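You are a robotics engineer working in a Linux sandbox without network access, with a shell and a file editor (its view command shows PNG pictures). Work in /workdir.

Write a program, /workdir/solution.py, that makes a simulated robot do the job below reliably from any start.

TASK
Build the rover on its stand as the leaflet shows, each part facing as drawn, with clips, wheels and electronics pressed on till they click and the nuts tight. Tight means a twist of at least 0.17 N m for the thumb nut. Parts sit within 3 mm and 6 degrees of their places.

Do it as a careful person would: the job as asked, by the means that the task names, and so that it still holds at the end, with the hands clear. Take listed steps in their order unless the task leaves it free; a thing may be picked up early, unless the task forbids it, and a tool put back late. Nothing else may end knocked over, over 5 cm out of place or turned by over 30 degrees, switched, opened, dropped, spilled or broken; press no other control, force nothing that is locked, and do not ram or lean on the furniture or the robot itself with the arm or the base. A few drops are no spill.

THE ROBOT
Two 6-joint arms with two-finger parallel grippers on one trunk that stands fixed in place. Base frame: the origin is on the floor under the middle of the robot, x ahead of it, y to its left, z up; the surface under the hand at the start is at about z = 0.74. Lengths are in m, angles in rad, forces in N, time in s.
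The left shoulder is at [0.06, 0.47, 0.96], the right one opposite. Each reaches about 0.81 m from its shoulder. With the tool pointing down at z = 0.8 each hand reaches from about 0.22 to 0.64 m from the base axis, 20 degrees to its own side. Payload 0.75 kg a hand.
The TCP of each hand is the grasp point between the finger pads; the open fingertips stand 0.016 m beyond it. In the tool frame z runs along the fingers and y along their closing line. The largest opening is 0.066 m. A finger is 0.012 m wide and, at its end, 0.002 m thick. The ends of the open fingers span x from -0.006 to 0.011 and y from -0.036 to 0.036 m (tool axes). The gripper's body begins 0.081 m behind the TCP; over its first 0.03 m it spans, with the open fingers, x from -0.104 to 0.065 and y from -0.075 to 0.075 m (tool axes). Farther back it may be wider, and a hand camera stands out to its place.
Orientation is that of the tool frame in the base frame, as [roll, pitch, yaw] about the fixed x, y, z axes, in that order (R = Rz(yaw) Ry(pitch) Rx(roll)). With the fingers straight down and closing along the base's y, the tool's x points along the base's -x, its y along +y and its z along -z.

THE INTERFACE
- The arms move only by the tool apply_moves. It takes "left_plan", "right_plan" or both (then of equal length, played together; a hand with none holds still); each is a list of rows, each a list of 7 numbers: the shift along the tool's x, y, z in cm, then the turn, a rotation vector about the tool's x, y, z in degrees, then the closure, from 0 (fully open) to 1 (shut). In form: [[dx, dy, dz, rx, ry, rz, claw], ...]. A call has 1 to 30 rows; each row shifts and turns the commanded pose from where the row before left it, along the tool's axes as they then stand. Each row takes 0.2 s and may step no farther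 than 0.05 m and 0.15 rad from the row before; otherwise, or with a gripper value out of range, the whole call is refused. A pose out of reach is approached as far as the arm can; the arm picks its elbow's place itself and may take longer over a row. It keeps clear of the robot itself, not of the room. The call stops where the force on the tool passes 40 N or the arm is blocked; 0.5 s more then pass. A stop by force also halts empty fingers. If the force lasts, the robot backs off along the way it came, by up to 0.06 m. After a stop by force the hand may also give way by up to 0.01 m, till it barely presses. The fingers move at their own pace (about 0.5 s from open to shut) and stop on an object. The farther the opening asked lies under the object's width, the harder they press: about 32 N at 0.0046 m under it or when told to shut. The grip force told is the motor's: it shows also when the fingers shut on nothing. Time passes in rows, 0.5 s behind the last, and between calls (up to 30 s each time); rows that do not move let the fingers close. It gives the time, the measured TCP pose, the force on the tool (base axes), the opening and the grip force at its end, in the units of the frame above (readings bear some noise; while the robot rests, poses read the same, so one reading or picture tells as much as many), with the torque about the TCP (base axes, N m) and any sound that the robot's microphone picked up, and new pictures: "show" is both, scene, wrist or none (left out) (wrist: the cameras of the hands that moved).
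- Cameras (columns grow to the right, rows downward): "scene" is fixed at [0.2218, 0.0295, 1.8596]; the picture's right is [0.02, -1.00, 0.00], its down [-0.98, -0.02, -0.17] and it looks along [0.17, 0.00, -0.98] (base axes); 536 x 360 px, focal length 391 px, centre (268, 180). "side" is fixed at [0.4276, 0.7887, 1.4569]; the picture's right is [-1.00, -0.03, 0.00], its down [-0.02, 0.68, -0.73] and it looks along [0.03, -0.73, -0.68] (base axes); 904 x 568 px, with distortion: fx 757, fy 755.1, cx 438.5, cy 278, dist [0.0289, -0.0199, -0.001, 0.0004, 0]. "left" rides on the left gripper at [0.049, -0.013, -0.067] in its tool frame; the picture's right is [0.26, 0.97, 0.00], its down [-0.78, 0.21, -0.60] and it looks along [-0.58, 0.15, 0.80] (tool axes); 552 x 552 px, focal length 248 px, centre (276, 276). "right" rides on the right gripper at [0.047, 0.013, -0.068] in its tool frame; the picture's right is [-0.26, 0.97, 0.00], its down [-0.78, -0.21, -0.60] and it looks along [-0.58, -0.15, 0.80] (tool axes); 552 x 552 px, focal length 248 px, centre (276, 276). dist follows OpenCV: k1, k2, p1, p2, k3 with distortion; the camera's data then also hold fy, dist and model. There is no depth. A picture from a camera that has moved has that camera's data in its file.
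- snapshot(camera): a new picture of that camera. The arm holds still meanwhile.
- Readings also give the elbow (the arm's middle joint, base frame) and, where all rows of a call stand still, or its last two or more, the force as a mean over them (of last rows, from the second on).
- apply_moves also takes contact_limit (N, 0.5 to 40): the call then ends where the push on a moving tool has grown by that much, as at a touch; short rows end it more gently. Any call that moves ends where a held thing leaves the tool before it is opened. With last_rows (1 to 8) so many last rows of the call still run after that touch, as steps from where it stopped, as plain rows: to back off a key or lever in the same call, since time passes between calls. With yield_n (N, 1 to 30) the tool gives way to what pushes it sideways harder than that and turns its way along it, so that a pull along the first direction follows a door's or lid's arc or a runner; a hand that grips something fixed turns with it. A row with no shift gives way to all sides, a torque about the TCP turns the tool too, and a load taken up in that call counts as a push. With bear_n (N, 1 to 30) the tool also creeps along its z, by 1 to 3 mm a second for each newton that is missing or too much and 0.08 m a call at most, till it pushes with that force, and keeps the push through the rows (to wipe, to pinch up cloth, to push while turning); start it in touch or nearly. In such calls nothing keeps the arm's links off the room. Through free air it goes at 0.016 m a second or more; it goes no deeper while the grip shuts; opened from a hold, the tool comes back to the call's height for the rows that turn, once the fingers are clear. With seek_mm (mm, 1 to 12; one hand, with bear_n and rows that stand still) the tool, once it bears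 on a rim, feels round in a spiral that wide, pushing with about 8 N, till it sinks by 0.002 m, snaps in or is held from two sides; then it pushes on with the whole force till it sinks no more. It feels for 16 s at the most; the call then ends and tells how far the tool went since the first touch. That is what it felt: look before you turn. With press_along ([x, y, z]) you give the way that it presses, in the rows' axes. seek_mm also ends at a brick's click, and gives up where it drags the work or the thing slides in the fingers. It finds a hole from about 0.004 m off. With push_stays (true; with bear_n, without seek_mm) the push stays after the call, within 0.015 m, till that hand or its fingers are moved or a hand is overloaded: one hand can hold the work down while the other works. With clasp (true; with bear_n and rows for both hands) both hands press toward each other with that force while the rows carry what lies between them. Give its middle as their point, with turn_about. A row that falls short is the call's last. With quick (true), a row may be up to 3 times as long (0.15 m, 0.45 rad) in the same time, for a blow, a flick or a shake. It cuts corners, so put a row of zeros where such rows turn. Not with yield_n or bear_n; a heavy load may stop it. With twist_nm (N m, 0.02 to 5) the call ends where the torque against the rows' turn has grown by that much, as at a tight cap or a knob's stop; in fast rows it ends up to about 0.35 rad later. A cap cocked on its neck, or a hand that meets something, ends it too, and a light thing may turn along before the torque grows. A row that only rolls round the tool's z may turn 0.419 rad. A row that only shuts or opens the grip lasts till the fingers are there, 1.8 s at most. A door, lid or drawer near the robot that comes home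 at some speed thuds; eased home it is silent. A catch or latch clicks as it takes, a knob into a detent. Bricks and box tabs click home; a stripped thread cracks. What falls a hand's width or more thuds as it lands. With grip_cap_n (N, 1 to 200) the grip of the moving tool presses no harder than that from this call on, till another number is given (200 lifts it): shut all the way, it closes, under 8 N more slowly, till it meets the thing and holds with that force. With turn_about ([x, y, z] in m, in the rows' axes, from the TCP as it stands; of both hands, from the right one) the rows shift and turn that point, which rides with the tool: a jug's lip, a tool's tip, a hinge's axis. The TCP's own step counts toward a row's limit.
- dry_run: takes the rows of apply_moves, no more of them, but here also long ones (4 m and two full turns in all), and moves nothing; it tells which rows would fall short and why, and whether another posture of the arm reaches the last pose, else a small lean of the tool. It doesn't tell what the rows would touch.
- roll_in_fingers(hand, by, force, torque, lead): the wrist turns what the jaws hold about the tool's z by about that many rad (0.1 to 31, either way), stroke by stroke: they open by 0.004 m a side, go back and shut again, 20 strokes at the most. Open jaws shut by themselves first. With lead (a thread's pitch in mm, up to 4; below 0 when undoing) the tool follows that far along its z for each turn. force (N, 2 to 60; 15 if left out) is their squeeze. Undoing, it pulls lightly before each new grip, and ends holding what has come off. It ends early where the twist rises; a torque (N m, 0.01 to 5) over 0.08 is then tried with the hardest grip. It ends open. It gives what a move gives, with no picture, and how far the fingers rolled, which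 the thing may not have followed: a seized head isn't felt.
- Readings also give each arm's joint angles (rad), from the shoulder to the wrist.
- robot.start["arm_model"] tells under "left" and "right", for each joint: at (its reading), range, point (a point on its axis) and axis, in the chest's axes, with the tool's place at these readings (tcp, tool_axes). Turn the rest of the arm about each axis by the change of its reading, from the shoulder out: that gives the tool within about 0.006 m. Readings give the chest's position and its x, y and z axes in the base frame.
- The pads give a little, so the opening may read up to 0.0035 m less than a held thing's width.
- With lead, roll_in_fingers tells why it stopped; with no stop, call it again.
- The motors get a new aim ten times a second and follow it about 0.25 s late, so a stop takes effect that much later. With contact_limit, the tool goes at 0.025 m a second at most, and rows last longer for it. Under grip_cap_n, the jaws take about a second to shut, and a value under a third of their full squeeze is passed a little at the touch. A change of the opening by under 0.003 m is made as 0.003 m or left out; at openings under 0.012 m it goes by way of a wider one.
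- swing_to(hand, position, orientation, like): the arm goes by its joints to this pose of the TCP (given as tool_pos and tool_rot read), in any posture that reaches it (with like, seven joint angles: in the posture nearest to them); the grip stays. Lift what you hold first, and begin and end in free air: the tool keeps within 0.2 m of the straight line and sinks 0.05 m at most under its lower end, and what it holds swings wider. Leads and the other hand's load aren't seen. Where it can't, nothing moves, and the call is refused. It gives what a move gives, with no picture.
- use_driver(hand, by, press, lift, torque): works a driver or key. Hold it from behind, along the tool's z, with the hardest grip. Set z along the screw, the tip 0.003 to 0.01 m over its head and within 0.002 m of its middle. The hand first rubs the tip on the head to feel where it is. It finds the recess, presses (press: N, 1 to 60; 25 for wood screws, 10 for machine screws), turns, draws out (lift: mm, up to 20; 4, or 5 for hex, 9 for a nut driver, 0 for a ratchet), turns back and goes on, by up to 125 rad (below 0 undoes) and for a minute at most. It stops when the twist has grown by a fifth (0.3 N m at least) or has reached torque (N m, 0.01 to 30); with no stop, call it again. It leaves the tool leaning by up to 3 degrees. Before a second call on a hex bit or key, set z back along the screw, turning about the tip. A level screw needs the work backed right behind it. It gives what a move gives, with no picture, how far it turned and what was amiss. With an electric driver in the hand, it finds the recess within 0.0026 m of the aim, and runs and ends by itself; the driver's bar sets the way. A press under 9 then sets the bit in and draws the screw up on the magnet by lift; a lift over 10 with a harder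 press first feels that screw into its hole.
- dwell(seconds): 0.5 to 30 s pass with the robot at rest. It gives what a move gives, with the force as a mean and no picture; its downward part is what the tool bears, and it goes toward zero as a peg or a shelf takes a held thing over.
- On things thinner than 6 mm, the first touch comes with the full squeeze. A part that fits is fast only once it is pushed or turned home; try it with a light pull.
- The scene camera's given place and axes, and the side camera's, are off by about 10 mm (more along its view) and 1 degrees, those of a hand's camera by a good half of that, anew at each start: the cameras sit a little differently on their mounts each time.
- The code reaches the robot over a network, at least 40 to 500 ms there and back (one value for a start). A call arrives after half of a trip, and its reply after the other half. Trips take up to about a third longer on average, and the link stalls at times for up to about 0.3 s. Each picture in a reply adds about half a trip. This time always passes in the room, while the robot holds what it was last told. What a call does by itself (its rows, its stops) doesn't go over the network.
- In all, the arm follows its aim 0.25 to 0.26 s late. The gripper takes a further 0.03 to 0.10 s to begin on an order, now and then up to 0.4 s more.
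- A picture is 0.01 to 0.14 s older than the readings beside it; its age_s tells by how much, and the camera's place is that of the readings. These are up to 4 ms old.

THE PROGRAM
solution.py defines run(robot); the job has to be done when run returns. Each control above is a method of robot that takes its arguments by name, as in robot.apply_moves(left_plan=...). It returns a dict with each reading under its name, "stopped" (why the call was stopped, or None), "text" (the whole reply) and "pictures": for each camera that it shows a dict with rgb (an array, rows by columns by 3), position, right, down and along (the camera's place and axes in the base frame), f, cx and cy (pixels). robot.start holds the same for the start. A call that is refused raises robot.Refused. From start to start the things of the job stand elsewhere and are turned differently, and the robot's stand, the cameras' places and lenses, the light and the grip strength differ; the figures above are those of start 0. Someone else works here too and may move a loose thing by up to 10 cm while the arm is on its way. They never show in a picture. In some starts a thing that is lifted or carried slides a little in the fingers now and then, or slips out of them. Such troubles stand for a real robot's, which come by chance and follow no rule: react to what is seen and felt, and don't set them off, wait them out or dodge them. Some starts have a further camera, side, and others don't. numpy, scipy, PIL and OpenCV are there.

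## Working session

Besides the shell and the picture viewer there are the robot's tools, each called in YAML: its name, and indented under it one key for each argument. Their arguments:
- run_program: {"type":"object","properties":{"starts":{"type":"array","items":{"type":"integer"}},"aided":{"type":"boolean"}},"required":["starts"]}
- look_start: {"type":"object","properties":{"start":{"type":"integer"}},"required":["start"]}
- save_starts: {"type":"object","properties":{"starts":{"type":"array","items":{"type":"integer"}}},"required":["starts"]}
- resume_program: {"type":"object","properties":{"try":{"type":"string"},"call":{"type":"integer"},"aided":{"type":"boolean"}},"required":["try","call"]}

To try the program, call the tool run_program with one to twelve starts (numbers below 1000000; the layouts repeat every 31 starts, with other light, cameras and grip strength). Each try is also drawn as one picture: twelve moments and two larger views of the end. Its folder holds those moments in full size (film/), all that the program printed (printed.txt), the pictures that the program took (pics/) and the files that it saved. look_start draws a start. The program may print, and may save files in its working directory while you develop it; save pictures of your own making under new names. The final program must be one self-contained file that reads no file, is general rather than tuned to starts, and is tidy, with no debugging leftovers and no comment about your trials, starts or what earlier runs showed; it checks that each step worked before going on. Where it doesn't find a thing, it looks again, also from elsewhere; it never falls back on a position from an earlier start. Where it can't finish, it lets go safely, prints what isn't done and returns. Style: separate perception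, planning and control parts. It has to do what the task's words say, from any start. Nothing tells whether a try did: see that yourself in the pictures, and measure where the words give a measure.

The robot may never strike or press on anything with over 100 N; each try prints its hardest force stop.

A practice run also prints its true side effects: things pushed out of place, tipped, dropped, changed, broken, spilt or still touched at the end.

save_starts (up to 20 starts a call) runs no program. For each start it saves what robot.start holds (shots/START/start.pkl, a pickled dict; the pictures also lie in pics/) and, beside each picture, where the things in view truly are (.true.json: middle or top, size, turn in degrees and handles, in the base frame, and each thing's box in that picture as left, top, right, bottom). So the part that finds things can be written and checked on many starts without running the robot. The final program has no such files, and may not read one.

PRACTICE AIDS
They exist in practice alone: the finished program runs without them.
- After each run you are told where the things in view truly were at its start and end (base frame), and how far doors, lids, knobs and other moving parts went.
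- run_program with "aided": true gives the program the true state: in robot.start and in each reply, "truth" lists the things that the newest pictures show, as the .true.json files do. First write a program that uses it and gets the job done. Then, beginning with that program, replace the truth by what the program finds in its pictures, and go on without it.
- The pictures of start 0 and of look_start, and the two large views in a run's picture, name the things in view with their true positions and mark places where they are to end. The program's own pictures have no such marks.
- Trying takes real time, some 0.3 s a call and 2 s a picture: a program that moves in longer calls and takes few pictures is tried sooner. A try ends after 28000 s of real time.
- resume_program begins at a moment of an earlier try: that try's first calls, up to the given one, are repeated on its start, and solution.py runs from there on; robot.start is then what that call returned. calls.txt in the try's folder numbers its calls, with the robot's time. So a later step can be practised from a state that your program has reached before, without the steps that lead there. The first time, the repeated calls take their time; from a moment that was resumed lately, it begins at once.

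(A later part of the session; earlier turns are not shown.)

```bash
cd /workdir && cat src/j_build.py src/h_job.py
```

```text
class Builder(Handler):
    """Works through the leaflet."""

    def __init__(self, robot):
        super().__init__(robot)
        self.seats = [seat for step in assembly_steps() for seat in step]
        self.cleared = set()

    def host_pose(self, kind):
        """Where a host is, or where it will be."""
        seated = [part for part in self.world.of(kind) if not part.loose()]
        seat = next((seat for seat in self.seats if seat.kind is kind), None)
        return seated[0].T if seated else self.host_pose(seat.host) @ seat.T

    def goals(self, seats):
        return [Stop(self.host_pose(seat.host), seat) for seat in seats]

    def filled(self, seat):
        return any(part.seat is seat and part.fast for part in self.world.parts)

    def holder(self):
        return next((arm for arm in self.arms if arm.held), None)

    def put_aside(self, part, keep_out=(), depth=0):
        """Moves a part to a free place from which it can later go to its seat."""
        goals = self.goals([seat for seat in self.seats if seat.kind is part.kind and not self.filled(seat)])
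        _, visits = plan_transfers(self.world, self.arms, part, goals, aside=True, keep_out=keep_out)
        if not visits:
            raise Trouble(f"no way to put the {part.kind.name} aside")
        if self.make_way(part, visits[:2], keep_out, depth + 1):
            self.take(visits[0], part)
            self.park(visits[1])

    def make_way(self, part, visits, keep_out=(), depth=0):
        """True if nothing is in the way of the visits; otherwise it puts one thing aside."""
        blockers = [blocker for visit in visits for blocker in visit.blockers if blocker is not part]
        if blockers and depth > 2:
            raise Trouble("too many things are in the way")
        if blockers:
            self.put_aside(blockers[0], [*keep_out, *(thing for visit in visits for thing in visit.space(part.kind))], depth)
        return not blockers

    def endangered(self, part):
        """Whether a loose part lies where the rover is to be, or where it will be out of the hands' reach in its turn."""
        kinds, stand = [seat.kind for seat in self.seats], self.world.of(STAND)[0]
        earlier = self.seats[:kinds.index(part.kind)]
        if not earlier or norm(part.middle() - stand.middle()) > 260:
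            return False
        if clearance(part.solid(), Thing(rover_shadow(len(earlier) >= kinds.index(WHEEL)), stand.T)) < 8:
            return True
        fixed = [thing for thing in self.world.obstacles() if thing.part is None or not thing.part.loose()]
        rover = [Thing(seat.kind.body, self.host_pose(seat.host) @ seat.T) for seat in earlier if not self.filled(seat)]
        return grasp_cost(self.arms, part, fixed + rover) > grasp_cost(self.arms, part, fixed) + 4

    def clear_stand(self):
        """True if no loose part is endangered by the rover; otherwise it puts one aside."""
        for part in self.world.parts:
            if part.loose() and part not in self.cleared:
                if self.endangered(part):
                    self.put_aside(part)
                    return False
                self.cleared.add(part)
        return True

    def choose(self, seat):
        """The loose part that is easiest to bring to a seat, and the visits for that."""
        if not any(part.loose() for part in self.world.of(seat.kind)):
            self.take_stock([seat.kind])
        best, goals = (np.inf, [], None), self.goals([seat])
        for part in sorted(self.world.of(seat.kind), key=lambda part: part.middle()[1] * np.sign(seat.T[0, 3])):
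            if part.loose() and best[0] > 2 * Transfers.TRANSFER:
                best = min(best, (*plan_transfers(self.world, self.arms, part, goals), part), key=lambda entry: entry[0])
        if not best[1]:
            raise Trouble(f"no {seat.kind.name} can be brought to its seat")
        return best[2], best[1]

    def advance(self, seat):
        """Makes one transfer toward filling a seat."""
        for part in self.world.parts:
            if part.seat is seat:
                return self.screw(part)
        self.update_map()
        if not self.clear_stand():
            return
        part, visits = self.choose(seat)
        if not self.make_way(part, visits):
            return
        if visits[1].stop.seat and part.kind in (CHASSIS, DECK):
            self.rehearse(visits[1], self.world.of(seat.host)[0])
        self.take(visits[0], part)
        if visits[1].stop.seat is None:
            self.park(visits[1])
        else:
            self.mount(visits[1], self.world.of(seat.host)[0])

    def fill(self, seat):
        troubles = 0
        for _ in range(24):
            try:
                self.advance(seat)
            except Trouble as trouble:
                print(f"{seat.kind.name}: {trouble}")
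                note("TROUBLE", trouble)  #D
                troubles += 1
                self.recover()
            checkpoint(self)  #D
            if self.filled(seat) or troubles > 1:
                break
        return self.filled(seat)

    def recover(self):
        if self.holder():
            raise RuntimeError("holding")

    def prepare(self):
        """Calibrates the arms and maps the table. A nut may lie hidden under the deck till that is taken away."""
        self.get_bearings()
        self.take_stock(KIT, (0, 1))
        self.take_stock(set(KIT) - {NUT}, (2,))

    def build(self):
        for seat in self.seats:
            if not self.filled(seat) and not self.fill(seat):
                return


# ======================================================================================
# The job
# ======================================================================================

class Station:
    """Both arms and their map: looking and getting about."""

    def __init__(self, robot):
        self.robot = robot
        self.arms = [Arm(robot, hand) for hand in HANDS]
        self.world = World([arm.calibration for arm in self.arms])

    def router(self, arm):
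        return Router(arm.chain, arm.bodies(), Room(self.world.obstacles()))

    def go(self, arm, q, **options):
        """Takes an arm to a posture by a free way, after sending the other one home."""
        for other in self.arms:
            if other is not arm and np.abs(other.posture() - other.home).max() > 0.2 and q is not arm.home:
                self.go(other, other.home)
        legs = self.router(arm).route(arm.posture(), q)
        if legs is None:
            raise Trouble("no free way")
        if not arm.travel(legs, **options):
            raise Trouble("the arm was stopped on its way")

    def view(self, arm, target, distance, direction=-EZ, roll=None):
        """A picture of a point from about that far and that direction, or None if there is no such place."""
        router = self.router(arm)
        for q in viewpoints(arm.chain, arm.calibration.mount(), target, distance, direction, arm.posture(), roll)[:60]:
            if router.margin([q], 25) >= 25:
                self.go(arm, q, still=2, show="wrist")
                return arm.picture()
        return None

    def look(self, arm, focus=None, thorough=False):
        """Updates what the hand holds and where the arm is from a new picture. Returns it and the parts' qualities."""
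        picture = arm.picture()
        if arm.held and arm.held.follow(picture, self.world.parts) < 0.25:
            note("LOAD UNSEEN")  #D
        qualities = self.world.observe(picture, focus, thorough)
        note_look(self, arm, picture, focus)  #D
        return picture, qualities

    def get_bearings(self):
        """Finds the leaflet and the stand in the fixed cameras, and calibrates both arms on the stand."""
        for arm in self.arms:
            arm.lost = arm.home
            arm.synchronise()
        cameras = [name for name in ("scene", "side") if name in self.robot.start["pictures"]]
        pictures = [Picture(self.robot.snapshot(camera=name)["pictures"][name]) for name in cameras]
        leaflet = Part(LEAFLET, max(map(find_leaflet, pictures), key=lambda entry: entry[0])[1])
        stand = Part(STAND, max((find_stand(p, [leaflet]) for p in pictures), key=lambda entry: entry[0])[1])
        note("leaflet", leaflet.T[:3, 3], "stand", stand.T[:3, 3])  #D
        self.world.parts += [leaflet, stand]
        self.world.table = np.vstack([stand.middle(), apply(leaflet.T, [(0, -200, 0), (0, 200, 0)])])
        for arm in self.arms:
            outward = unit((stand.middle() - arm.chain.shoulder) * [1, 1, 0])
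            aside = np.cross(EZ, outward)
            views = [(260, 0.3, 0, 0), (230, 0.4, 0.5, 1.3), (230, 0.4, -0.5, -1.3), (230, 1.0, 0, 0), (220, 0.7, 0, 2.6)]
            pictures = [self.view(arm, stand.middle(), distance, unit(out * outward + side * aside - EZ), roll)
                        for distance, out, side, roll in views]
            pictures = [picture for picture in pictures if picture]
            arm.calibration.find_fingers(pictures)
            for picture in pictures:
                picture.screen()
                quality = follow_up(picture, stand, 80, [leaflet])
                note("stand view", round(quality, 2), gap(picture.T, arm.calibration.camera(picture.reading)))  #D
                if quality > 0.4:
                    self.world.register(picture, 2, [stand])
                    self.world.adjust(5)

    def survey(self, round_number):
        """Pictures of the whole table; later rounds look from nearer and from other sides."""
        xs, ys, distance = ((290, 450, 600, 720), (70, 270, 470), 290)
        if round_number:
            xs, ys, distance = ((270, 400, 530, 660), (30 + 40 * round_number, 220, 380, 540), 215)
        pictures = []
        for arm in self.arms[::-1]:
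            side = np.sign(arm.chain.shoulder[1])
            for row, y in enumerate(ys):
                for x in xs[::(-1) ** row]:
                    direction = unit([0.35 * bool(round_number), (0, 0.35, -0.35)[round_number] * side, -1])
                    pictures.append(self.view(arm, np.array([x, y * side, TABLE_Z]), distance, direction))
        return [picture for picture in pictures if picture]

    def missing(self):
        """How many parts of each kind are not on the map."""
        counts = {kind: count - len(self.world.of(kind)) - sum(arm.holds(kind) for arm in self.arms)
                  for kind, count in KIT.items()}
        return {kind: count for kind, count in counts.items() if count > 0}

    def wanted(self):
        """What to look for, and how many of each: the missing parts and holders, the large ones first."""
        wanted = [*self.missing().items(), *((kind, 1) for kind in HOLDERS if not self.world.of(kind))]
        return sorted(wanted, key=lambda entry: -entry[0].shape.radius)

    def take_stock(self, needed, rounds=(0, 1, 2)):
        """Looks over the table till all parts of the needed kinds are on the map."""
        for round_number in rounds:
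            if not set(needed) & set(self.missing()):
                return
            finder = Finder(self.world, self.survey(round_number))
            finder.tighten(reach=6)
            for kind, count in self.wanted():
                if finder.find(kind, count) and kind in (CHASSIS, DECK, MOTOR):
                    finder.tighten()
            finder.tighten()

    def nearest_arm(self, point):
        return min(self.arms, key=lambda arm: norm(point - arm.chain.shoulder) + 500 * bool(arm.held))

    def search_around(self, spot, doubted=None):
        """Looks around a place from several sides, and enters what is missing from the map there."""
        arm, target = self.nearest_arm(spot), np.array([*spot[:2], TABLE_Z])
        outward = unit((target - arm.chain.shoulder) * [1, 1, 0])
        shifts = [70 * rot(a * DEG * EZ) @ outward for a in (0, 120, 240)]
        pictures = [self.view(arm, target + shift, 225, unit(0.45 * outward - shift / 200 - EZ)) for shift in shifts]
        finder = Finder(self.world, [picture for picture in pictures + [self.view(arm, target, 180)] if picture])
        finder.tighten()
        if doubted and doubted.absences:
            self.world.remove(doubted)
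        for kind, count in self.wanted():
            finder.find(kind, count)
        finder.tighten()

    def update_map(self):
        """Finds again the loose parts that pictures no longer show in their places."""
        for part in list(self.world.parts):
            if part.loose() and part.absences >= 3:
                self.search_around(part.middle(), part)
```

```bash
cd /workdir && cat src/g_control.py src/b_models.py
```

```text
# ======================================================================================
# Control: one arm
# ======================================================================================

class Trouble(Exception):
    """A step did not go as planned."""


class Arm:
    """Moves one arm by its joints, allowing for their give and friction. Poses and postures are true ones."""

    STIFFNESS = np.array([45.0, 250, 230, 12, 115, 12])
    SAG = np.array([0, 2.85, 2.0, 0, 4.0, 0]) / 1000
    FRICTION = np.array([2.0, 3.5, 3.0, 1.0, 1.0, 2.0]) / 1000
    LOAD_FRICTION = np.array([0, 1.35, 0.2, 0, 0, 0]) / 1000
    DEADBAND = np.array([0.25, 0.5, 0.5, 1.0, 1.0, 2.0]) / 1000

    def __init__(self, robot, hand):
        self.robot, self.hand, side = robot, hand, 1 if hand == "left" else -1
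        self.signs = np.array([-side, 1, 1, -side, 1, -side])
        self.chain = Chain((60, 470 * side, 960))
        self.home = np.array([0.35 * side, -0.5, 2.2, 0, 1.4, 0])
        self.closure, self.bias, self.held, self.sounds = 0.0, np.eye(4), None, ""
        self.read(robot.start)
        mount = inv(self.chain.tool(self.reading)) @ Picture(robot.start["pictures"][hand]).T
        self.calibration = Calibration(self.chain, mount)
        self.aim, self.command, self.lost = self.reading, self.reading, True

    def read(self, reply):
        """Takes over a reply's readings; the tool's pose sharpens the joint angles."""
        q = np.array(reply[self.hand + "_joint angles"])[[0, 1, 3, 4, 5, 6]] * self.signs
        told = pose(np.array(reply[self.hand + "_tool_pos"]) * 1000,
                    Rotation.from_euler("xyz", reply[self.hand + "_tool_rot"]).as_matrix())
        origins, axes, _, T = self.chain.links(q)
        weights = np.repeat([1 / 0.08, 1 / 0.001], 3)
        slope = carried_along(T[:3, 3], origins, axes).T * weights[:, None]
        self.reading = q + np.linalg.solve(slope.T @ slope + np.eye(6) / 0.001 ** 2, slope.T @ (gap(T, told) * weights))
        self.opening = reply[self.hand + "_width"] * 1000
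        self.force = np.array(reply.get(self.hand + "_mean force") or reply[self.hand + "_ft_force"])
        self.reply, self.sounds = reply, self.sounds + str(reply.get("heard") or "")
        if reply.get('heard'): note('HEARD', reply['heard'])  #D

    def posture(self):
        return self.calibration.true(self.reading)

    def tool(self):
        return self.chain.tool(self.posture())

    def torsion(self):
        """The torque against the wrist's last joint, its friction included (N m)."""
        return -float(self.tool()[:3, 2] @ self.reply[self.hand + "_torque"])

    def lead(self, q, way):
        """How far the command has to lie beyond a posture that is reached in this direction."""
        torque = self.chain.links(q)[2]
        drag = way * (self.FRICTION + self.LOAD_FRICTION * np.abs(torque))
        return drag - self.SAG * torque

    def synchronise(self):
        """Makes the robot's own aim known again. Only in free air."""
        command = self.reading + self.lead(self.reading, 0) if self.lost is True else self.lost
        T = self.chain.tool(command)
        self.read(self.robot.swing_to(hand=self.hand, position=(T[:3, 3] / 1000).tolist(),
                                      orientation=Rotation.from_matrix(T[:3, :3]).as_euler("xyz").tolist(),
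                                      like=np.insert(command * self.signs, 2, 0).tolist()))
        self.aim, self.command, self.lost = self.reading, command, False

    def rows(self, commands):
        """Rows of apply_moves that lead through commanded postures, each with the posture it ends in."""
        rows, last = [], self.command
        for command in commands:
            for count in itertools.count(1):
                postures = last + (command - last) * np.linspace(0, 1, count + 1)[:, None]
                poses = self.chain.tool(postures)
                steps = np.array([gap(np.eye(4), inv(a) @ b) for a, b in zip(poses, poses[1:])])
                if np.linalg.norm(steps[:, :3], axis=1).max() < 48 and np.linalg.norm(steps[:, 3:], axis=1).max() < 0.145:
                    break
            rows += [([*step[:3] / 10, *step[3:] / DEG, self.closure], q) for step, q in zip(steps, postures[1:])]
            last = command
        return rows

    def send(self, rows, **options):
        """Plays rows. Returns False if the robot stopped or fell short."""
        while rows:
            count = 30 if len(rows) > 34 else len(rows) if len(rows) <= 30 else len(rows) - 5
            batch, rows = rows[:count], rows[count:]
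            plan = {self.hand + "_plan": [[float(value) for value in row] for row, _ in batch]}
            reply = self.robot.apply_moves(**plan, **({} if rows else options))
            self.read(reply)
            self.command = batch[-1][1]
            if reply["stopped"] or "out of reach" in reply["text"] or "would meet" in reply["text"]:
                note("STOPPED", self.hand, reply["stopped"], reply["text"][:300])  #D
                self.aim, self.command, self.lost = self.reading, self.reading, True
                return False
        return True

    def follow(self, path, still=0, push=None, **options):
        """Goes through postures, a row for each; at the end it may give a push (N) with the fingertips."""
        command, commands = self.command, []
        for goal in self.calibration.reading(np.array(path)):
            way = np.where(np.abs(goal - self.aim) > self.DEADBAND, np.sign(goal - self.aim), 0)
            self.aim = np.where(way, goal, self.aim)
            low, high = self.aim + self.lead(self.aim, -1), self.aim + self.lead(self.aim, 1)
            command = np.where(way < 0, low, np.where(way > 0, high, np.clip(command, low, high)))
            commands.append(command)
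        if push is not None:
            origins, axes, _, T = self.chain.links(self.aim)
            torque = carried_along(apply(T, FINGERTIP), origins, axes)[:, :3] @ push / 1000
            commands += [command + share * torque / self.STIFFNESS for share in (0.35, 0.7, 1, 1, 1, 1, 0.5, 0)]
        return self.send(self.rows(commands + commands[-1:] * still), **options)

    def paced(self, leg, speed):
        """Postures along a leg, a row apart, that start and end gently. Speed: mm a row."""
        leg = np.array(leg)
        fine = np.vstack([leg[:1]] + [sweep(a, b, 40)[1:] for a, b in zip(leg, leg[1:])])
        poses = self.chain.tool(fine)
        steps = np.array([gap(a, b) for a, b in zip(poses, poses[1:])])
        lengths = np.maximum(np.linalg.norm(steps[:, :3], axis=1) / speed, np.linalg.norm(steps[:, 3:], axis=1) / 0.14)
        marks = np.r_[0, np.cumsum(np.maximum(lengths, np.abs(np.diff(fine, axis=0)).max(1) / 0.2) + 1e-9)]
        count = int(np.ceil(marks[-1] + 1.5))
        pace = np.minimum(1, 0.25 + 0.4 * np.minimum(np.arange(count), np.arange(count)[::-1]))
        at = np.cumsum(pace) / pace.sum() * marks[-1]
        return [np.array([np.interp(mark, marks, column) for column in fine.T]) for mark in at]

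    def travel(self, legs, **options):
        if self.lost is not False:
            self.synchronise()
        self.bias = np.eye(4)
        return self.follow([q for leg in legs for q in self.paced(leg, 40)], **options)

    def glide(self, *poses, step=4.0, turn=0.05, still=2, **options):
        """Moves the tool straight from one nearby pose to the next, by about a step a row."""
        first = self.calibration.true(self.aim)
        stops, path = [self.chain.tool(first)] + [self.bias @ T for T in poses], []
        for start, end in zip(stops, stops[1:]):
            miss = gap(start, end)
            count = int(max(norm(miss[:3]) / step, norm(miss[3:]) / turn)) + 1
            path += [blend(start, end, share) for share in np.linspace(0, 1, count + 1)[1:]]
        q = self.chain.solve(np.array(path))
        q[:, [3, 5]] = np.unwrap(np.vstack([first, q])[:, [3, 5]], axis=0)[1:]
        if not self.follow(np.clip(q, self.chain.LOW - 0.01, self.chain.HIGH + 0.01), still, **options):
            raise Trouble("the arm was stopped")

    def learn(self, point):
        """Allows from now on for how far the tool, at one of its points, fell short of its aim."""
        wanted = inv(self.bias) @ self.chain.tool(self.calibration.true(self.aim)) @ pose(point)
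        miss = gap(self.tool() @ pose(point), wanted)
        self.bias = twist(miss * np.repeat([0.65, 0.5], 3), wanted[:3, 3]) @ self.bias

    def close_in(self, T, point, way, distances, **options):
        """Nears a pose in short steps through free air, each of which corrects the next."""
        for distance in distances:
            self.glide(pose(-way * distance) @ T, **(options if distance == distances[-1] else {}))
            self.learn(point)

    def relax(self):
        """Takes back any push."""
        self.aim = self.reading
        self.follow([self.posture()], 1)

    def set_opening(self, opening, **options):
        self.closure = float(np.clip(1 - opening / OPENING, 0, 1))
        self.send(self.rows([self.command] * 2), **options)
        note("opening", opening, round(self.opening, 1), self.reply[self.hand + "_gripper_force"])  #D

    def picture(self):
        """The picture that came with the last move, or a new one."""
        data = (self.reply.get("pictures") or {}).get(self.hand) if self.reply is not self.robot.start else None
        if data is None:
            self.send(self.rows([self.command] * 2), show="wrist")
            data = self.reply["pictures"].get(self.hand) or self.robot.snapshot(camera=self.hand)["pictures"][self.hand]
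        self.reply = {**self.reply, "pictures": None}
        return WristPicture(data, self.calibration, self.reading, self.opening, self.held is not None)

    def holds(self, kind):
        return self.held is not None and self.held.kind is kind

    def bodies(self):
        """The gripper and its load, in the tool's frame."""
        gripper = Thing(gripper_shape(self.hand, round(self.opening)), np.eye(4))
        return [gripper] + ([Thing(self.held.body, self.held.T)] if self.held else [])
# ======================================================================================
# Models of the kit. The rover's frame: x across, y to the rear, z up from the chassis plate.
# ======================================================================================

SIDES = (-1, 1)
POSTS = [(43, 73.5), (-43, 73.5), (38, -71.5), (-38, -71.5)]
STAND_HEIGHT, PLATE = 40.0, 4.0
THREAD_LEAD, THREAD_TURN = 0.8 / (2 * np.pi), 37.0


def mark(radius, z, at=(0, 0)):
    """The mouth of a hole in a level face."""
    return rod(radius, (z, z + 0.05), at, sides=12), "hole"


def stand_pieces():
    top = STAND_HEIGHT
    pieces = [(box((-27, 27), (-45.5, 74.5), (0, top)), "wood"), (box((-45, 45), (-35.5, 64.5), (0, 3.5)), "white")]
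    pieces += [(lathe([(r, top), (r, top + 9.5), (r - 1.4, top + 13)], (0, y), sides=12), "metal")
               for r, y in ((2.4, 2.5), (3.9, 62.5))]
    return pieces + [mark(3.1, 3.5, (37 * k, y)) for k in SIDES for y in (-25.5, 54.5)]


def chassis_pieces():
    pieces = [(slab(52.5, 83.5, 9, (-PLATE, 0)), "blue"), mark(2.3, 0, (0, 2.5)), mark(3.95, 0, (0, 62.5)),
              (rod(8, (-21, -PLATE), (0, -68)), "other")]
    for at in POSTS:
        pieces += [(rod(2.2, (0, 45.6), at, sides=12), "blue"),
                   (lathe([(2.47, 45.6), (2.47, 60.7), (1.5, 62.2)], at, sides=12), "metal")]
    for k in SIDES:
        walls = [((36, 38.6), (-60.1, -14.9), 8.5), ((22.3, 36), (-60.1, -57.5), 8.5), ((22.3, 36), (-17.5, -14.9), 8.5),
                 ((28.8, 49.3), (-11.9, -9.5), 7.2), ((28.8, 49.3), (61.5, 63.9), 7.2)]
        walls += [(x, y, 7.2) for x in ((26.4, 28.8), (49.3, 51.7)) for y in ((-11.9, 13.6), (31.3, 63.9))]
        pieces += [(box(k * np.array(x), y, (0, height)), "blue") for x, y, height in walls]
    return pieces


def deck_pieces():
    pieces = [(slab(52.5, 83.5, 9, (-PLATE, 0)), "white"), (box((-22, 22), (-13.5, -3.5), (18, 27.6)), "black"),
              (rod(9, (0, 8.4), (0, -37.5)), "black"), mark(4.26, 8.4, (0, -37.5)),
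              (box((-10.9, 10.9), (-74.4, -64.4), (0, 9.8)), "black"),
              (box((-6.2, 6.2), (-70.7, -68.1), (9.8, 9.85)), "hole")]
    pieces += [mark(2.9, 0, at) for at in POSTS]
    for k in SIDES:
        pieces += [(box((14 * k, 22 * k), (-13.5, -3.5), (0, 18)), "black")]
        for y in (16.5, 72.5):
            pieces += [(rod(3.5, (0, 4.8), (21 * k, y), sides=12), "metal"),
                       (lathe([(1.5, 4.8), (1.5, 9.4), (0.75, 10.9)], (21 * k, y), sides=8), "metal")]
    return pieces


def battery_pieces():
    return [(slab(35, 19, 4.3, (0, 20.4)), "green"), (box((-25, 25), (-13, 13), (20.4, 20.6)), "white")]


def motor_pieces():
    return [(box((-9.6, 9.6), (-12.8, 34.5), (-11, 11)), "yellow"), (rod(10.1, (-31.2, -12.8), axis="y"), "metal"),
            (rod(10.1, (-35, -31.2), axis="y"), "black"),
            (lathe([(2.56, 9.6), (2.56, 25), (1.6, 27)], (23.6, 0), "x", 12), "white")]


def clip_pieces():
    depth = (-7.6, 7.6)
    legs = [(np.vstack([box((9.9 * k, 13.3 * k), depth, (-15.2, 4.4)), box((11.1 * k, 13.3 * k), depth, (-17.6,))]), "red")
            for k in SIDES]
    return legs + [(box((-13.3, 13.3), depth, (4.4, 8.4)), "red"), (box((-6, 6), depth, (8.4, 18)), "red")]


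def wheel_pieces():
    """The axle lies along x; the spoked side faces +x."""
    return [(lathe([(30.2, -12.7), (32.5, -9.2), (32.5, 9.2), (30.2, 12.7)], axis="x", sides=32), "black"),
            (rod(24.3, (-12.8, 12.8), axis="x", sides=24), "yellow"), (rod(3, (-12.85, -12.8), axis="x"), "hole")]


def spacer_pieces():
    return [(rod(6, (-21, 21)), "metal"), mark(3.2, 21), mark(3.2, -21.05)]


def nut_pieces():
    return [(rod(12, (4, 13), sides=24), "brass"), (rod(7, (0, 4)), "brass"), mark(2.75, 13), mark(2.75, -0.05)]


def board_pieces():
    pieces = [(slab(26.7, 34, 3.3, (0, 1.6)), "green"), (box((-7.1, 7.1), (19.9, 34), (1.6, 12)), "white"),
              (box((-6.9, 6.9), (-8.9, 4.9), (1.6, 2.8)), "hole")]
    for k in SIDES:
        pieces += [(box((21.5 * k, 26.6 * k), (-22, 22), (1.6, 10.1)), "black")]
        pieces += [mark(1.9, 1.6, (21 * k, y)) for y in (-28, 28)]
    return pieces


def sensor_pieces():
    blade = np.vstack([box((-6, 6), (-1.1, 1.1), (0, -6.5)), box((-5.3, 5.3), (-0.4, 0.4), (-8,))])
    pieces = [(box((-22.5, 22.5), (-0.8, 0.6), (5, 26)), "blue"), (box((-14, 14), (0.6, 1.9), (10, 21)), "black"),
              (box((-8, 8), (-2.1, 2.1), (0, 5)), "black"), (blade, "brass")]
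    return pieces + [(rod(8, (-13, -0.8), (12.8 * k, 15.5), "y"), "metal") for k in SIDES]


def beacon_pieces():
    return [(rod(10.65, (0, 9)), "black"), (lathe([(10.25, 9), (10.25, 21), (8.15, 26)]), "orange"),
            (lathe([(2.6, -8), (3.7, -7), (3.7, 0)], sides=12), "black")]


def leaflet_pieces():
    sheet = box((0, 1.5), (-210, 210), (0, 297)) @ rot(30 * DEG * EY).T
    return [(sheet, "white")]


def peg_plate_pieces():
    pegs = [(rod(2, (8, 20), (25 * i, 28 * j), sides=8), "wood") for i in SIDES for j in SIDES]
    return pegs + [(box((-40, 40), (-45, 45), (0, 8)), "wood")]


def deck_rest_pieces():
    bars = [(box((-45, 45), (38 * k, 50 * k), (0, 12)), "wood") for k in SIDES]
    return bars + [(box((-6, 6), (-38, 38), (0, 4.5)), "wood")]


def socket_block_pieces():
    boxes = [((-45, -11), (-17, 17), (0, 12)), ((-11, 11), (-17, 17), (0, 6)), ((11, 45), (-17, 17), (0, 12)),
             ((11, 45), (-14, -7.5), (12, 18.5))]
    return [(box(*spans), "wood") for spans in boxes]


class Kind:
    """A sort of part: its shape, the ways it can lie and the places where it can be pinched.

    clues: material, least and most area and height over the table of patches that give it away.
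    downs: own directions that point down when it lies on the table, the usual ones first.
    pinches: middle, closing direction, width and cost of each pair of faces that the fingers can take.
    axle: its axis, if it is round; halves: axes about which half a turn changes nothing.
    perches: heights of its origin at which it may be found upright on a holder; cradle: the box of the first one.
    leans: by the number of a way to lie, a turn (own axes) with which it may be let go and still sinks into it.
    """

    def __init__(self, name, pieces, clues=(), downs=(-EZ,), pinches=(), axle=None, halves=(), perches=(), cradle=None,
                 leans=()):
        self.name, self.clues, self.pinches, self.axle, self.leans = name, clues, pinches, axle, dict(leans)
        self.shape, self.body = Shape(pieces, 2.0), Shape([piece for piece in pieces if piece[1] != "hole"], 4.0)
        self.flips = [np.eye(4)] + [spin(np.pi * axis) for axis in halves]
        spins = [np.eye(4)] if axle is None else [spin(k * 15 * DEG * axle) for k in range(24)]
        self.symmetries = np.array([flip @ turn for flip in self.flips for turn in spins])
        self.rests = [self.resting(unit(down)) for down in downs]
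        self.perches = [pose((0, 0, TABLE_Z + height)) for height in perches]
        self.cradle = cradle and Shape([(box(*cradle), "wood")], 8)

    def resting(self, down):
        """The pose, over the base's origin, in which it lies on the table on its face in this direction."""
        planes = ConvexHull(self.body.corners).equations
        centre = self.body.centre if self.axle is None else self.axle * (self.axle @ self.body.centre)
        face = planes[np.argmax(planes[:, :3] @ down / -(planes[:, :3] @ centre + planes[:, 3]))]
        R = turn_onto(face[:3], -EZ)
        return pose([*-(R @ centre)[:2], TABLE_Z - face[3]], R)

    def grounded(self, T):
        """A pose raised or lowered till it just touches the table."""
        return pose((0, 0, TABLE_Z - apply(T, self.body.corners)[:, 2].min())) @ T

    def headings(self, T, count):
        """A level pose turned to so many headings, or to one if that makes no difference."""
        upright = self.axle is not None and abs(T[2, :3] @ self.axle) > 0.9
        return [spin(2 * np.pi * k / count * EZ) @ T for k in range(1 if upright else count)]

    def stances(self):
        """The poses, over the base's origin, in which it may be found."""
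        count = int(np.clip(self.shape.radius * 0.7, 18, 60))
        return [T for level in self.perches[:1] + self.rests for T in self.headings(level, count)]

    def nearest(self, T, wanted):
        """Of all poses that look just like T, the one turned most like another."""
        poses = [T @ flip for flip in self.flips]
        if self.axle is not None:
            poses = [pose(P[:3, 3], turn_onto(wanted[:3, :3] @ self.axle, P[:3, :3] @ self.axle) @ wanted[:3, :3])
                     for P in poses]
        return max(poses, key=lambda P: (P[:3, :3] * wanted[:3, :3]).sum())

    def settled(self, T, levels=None):
        """The pose nearest to T in which it lies on the table or a holder, or as in one of the given poses."""
        options = []
        for rest, flip in itertools.product(levels or self.rests + self.perches, self.flips):
            up = (rest @ flip)[2, :3]
            if self.axle is not None:
                lengthwise = up @ self.axle
                across = unit(T[2, :3] - self.axle * (T[2, :3] @ self.axle) + 1e-9 * EY)
                up = lengthwise * self.axle + np.sqrt(max(0.0, 1 - lengthwise ** 2)) * across
            options.append((norm([rest[2, 3] - T[2, 3], *100 * (up - T[2, :3])]), rest[2, 3], up))
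        _, height, up = min(options, key=lambda option: option[0])
        return pose([*T[:2, 3], height], turn_onto(T[:3, :3] @ up, EZ) @ T[:3, :3])


STAND = Kind("stand", stand_pieces())
LEAFLET = Kind("leaflet", leaflet_pieces(), downs=[], perches=[0])
PEG_PLATE = Kind("peg plate", peg_plate_pieces(), [("wood", 2500, 12000, 8)], halves=[EZ])
DECK_REST = Kind("deck rest", deck_rest_pieces(), [("wood", 1200, 6000, 10)], halves=[EZ])
SOCKET_BLOCK = Kind("socket block", socket_block_pieces(), [("wood", 1200, 6000, 10)])
CHASSIS = Kind("chassis", chassis_pieces(), [("blue", 4000, 35000, 25)], perches=[23.7], cradle=((-45, 45), (-55, 75), (0, 18)),
               pinches=[((0, 2, 5), EX, 57.6, 0), ((0, 2, 6.6), EX, 57.6, 0.5)])
DECK = Kind("upper deck", deck_pieces(), [("black", 200, 3000, 25)], perches=[16], cradle=((-45, 45), (-55, 55), (0, 11)),
            pinches=[((0, -8.5, 22), EY, 10, 0.3), ((0, -8.5, 19), EX, 44, 0)])
BATTERY = Kind("battery", battery_pieces(), [("green", 300, 5500, 15)], halves=[EZ],
               pinches=[((0, 0, 11), EY, 38, 0)] + [((x, 0, 15), EY, 38, 0.03 * abs(x)) for x in (-20, -10, 10, 20)])
MOTOR = Kind("motor", motor_pieces(), [("yellow", 400, 4000, 14)], [-EZ, EZ, -EX],
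             [((0, -4, z), EX, 19.2, 0) for z in (-3, 3)] + [((0, -4, 0), EZ, 22, 0.2)])
CLIP = Kind("clip", clip_pieces(), [("red", 120, 2000, 9)], [EY, -EZ, EX], halves=[EZ],
            pinches=[((0, 0, 3), EX, 26.6, 0), ((0, 0, 14), EX, 12, 0.4), ((0, 0, 11), EY, 15.2, 0.2)]
            + [((0, 2 * k, 11.2), EZ, 13.6, 1.5) for k in SIDES])
WHEEL = Kind("wheel", wheel_pieces(), [("black", 650, 8500, 38)], [-EZ, EX, -EX],
             [((0, 0, 20), EX, 25.6, 0), ((0, 0, 26), EX, 25.6, 0.2)], axle=EX, perches=[36], cradle=((-21, 21), (-30, 30), (0, 11)))
SPACER = Kind("spacer", spacer_pieces(), [("hole", 3, 70, 42), ("hole", 3, 70, 50), ("metal", 200, 1000, 7)], [-EZ, EX],
              [((0, 0, 12), EX, 12, 0), ((0, 0, 17), EX, 12, 0.5), ((0, 0, 0), EX, 12, 0.3)], axle=EZ, halves=[EX], perches=[29, 24.7])
NUT = Kind("thumb nut", nut_pieces(), [("hole", 3, 60, 13), ("brass", 100, 1150, 9)], [-EZ, EZ],
           [((0, 0, 8.5), EX, 24, 0)], axle=EZ)
BOARD = Kind("board", board_pieces(), [("green", 500, 7000, 3)],
             pinches=[((0, 0, 7), EX, 53.3, 0), ((0, 0, 8.6), EX, 53.3, 0.3)] + [((0, 14 * k, 8.3), EX, 53.3, 0.7) for k in SIDES])
SENSOR = Kind("sensor", sensor_pieces(), [("blue", 100, 3000, 12)], [-EY, EY, (0, -0.4, 1)],
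              [((0, -6, 15.5), EX, 41.6, 0), ((0, -2.5, 15.5), EX, 45, 0.3)]
              + [((17 * k, -2, 15.5), EZ, 21, 2) for k in SIDES], leans={1: -25 * DEG * EX})
BEACON = Kind("beacon", beacon_pieces(), [("orange", 110, 1500, 12)], [EX, EZ], [((0, 0, 11), EX, 20.8, 0)], axle=EZ)

HOLDERS = [PEG_PLATE, SOCKET_BLOCK, DECK_REST]
KIT = {CHASSIS: 1, DECK: 1, WHEEL: 2, BATTERY: 1, MOTOR: 2, BOARD: 1, CLIP: 2, BEACON: 1, SENSOR: 1, NUT: 4, SPACER: 4}


class Seat:
    """A part's place on the rover.

    host: the kind that carries it; T: its pose in the host's frame; way: the direction in which it goes on.
    depth: how far it goes from the first touch; tips: its points that touch first.
    fix: how it is made fast: "drop", "click" or "screw"; slack: how far short it may be before that.
    """

    def __init__(self, kind, host, T, depth, tips, fix="drop", slack=2.5, way=-EZ):
        self.kind, self.host, self.T, self.depth, self.way = kind, host, T, depth, way
        self.tips, self.fix, self.slack = np.array(tips, float), fix, slack


def assembly_steps():
    """The leaflet's steps, each a list of seats."""
    return [
        [Seat(CHASSIS, STAND, pose((0, 0, STAND_HEIGHT + PLATE)), 13, [(0, 2.5, -PLATE), (0, 62.5, -PLATE)])],
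        [Seat(BATTERY, CHASSIS, pose((0, -37.5, 0)), 8.5, box((-33, 33), (-17, 17), (0,)))],
        [Seat(MOTOR, CHASSIS, pose((39.05 * k, 26, 11), rot((k - 1) * np.pi / 2 * EY)), 7.2,
              [(0, -35, -11 * k), (0, 34.5, -11 * k)]) for k in SIDES],
        [Seat(CLIP, CHASSIS, pose((39.05 * k, 22.45, 17.6)), 22, box((-11, 11), (0,), (-17.6,)), "click", 4)
         for k in SIDES],
        [Seat(WHEEL, CHASSIS, pose((67.3 * k, 49.6, 11), rot((k - 1) * np.pi / 2 * EZ)), 11.6, [(-12.8, 0, 0)],
              "click", 4, -k * EX) for k in SIDES],
        [Seat(SPACER, CHASSIS, pose((*at, 21)), 62.2, [(0, 0, -21)], slack=10) for at in POSTS],
        [Seat(DECK, CHASSIS, pose((0, 0, 46)), 20.2, [(*at, -PLATE) for at in POSTS])],
        [Seat(NUT, CHASSIS, pose((*at, 46)), 16.2, [(0, 0, 0)], "screw", 6) for at in POSTS],
        [Seat(BOARD, DECK, pose((0, 44.5, 4.8)), 6.1, box((-21, 21), (-28, 28), (0,)), "click", 4)],
        [Seat(BEACON, DECK, pose((0, -37.5, 8.4)), 8, [(0, 0, -8)], "click", 4)],
        [Seat(SENSOR, DECK, pose((0, -69.4, 9.8)), 8, box((-6, 6), (0,), (-8,)), "click", 4)]]


def rover_shadow(wheels):
    """The space under and around the rover, in the stand's frame, with or without that of its wheels."""
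    boxes = [box((-53, 53), (-84, 84), (0, 110))] + [box((-100, 100), (15, 84), (0, 90))] * wheels
    return Shape([(corners, "other") for corners in boxes], 8)
```

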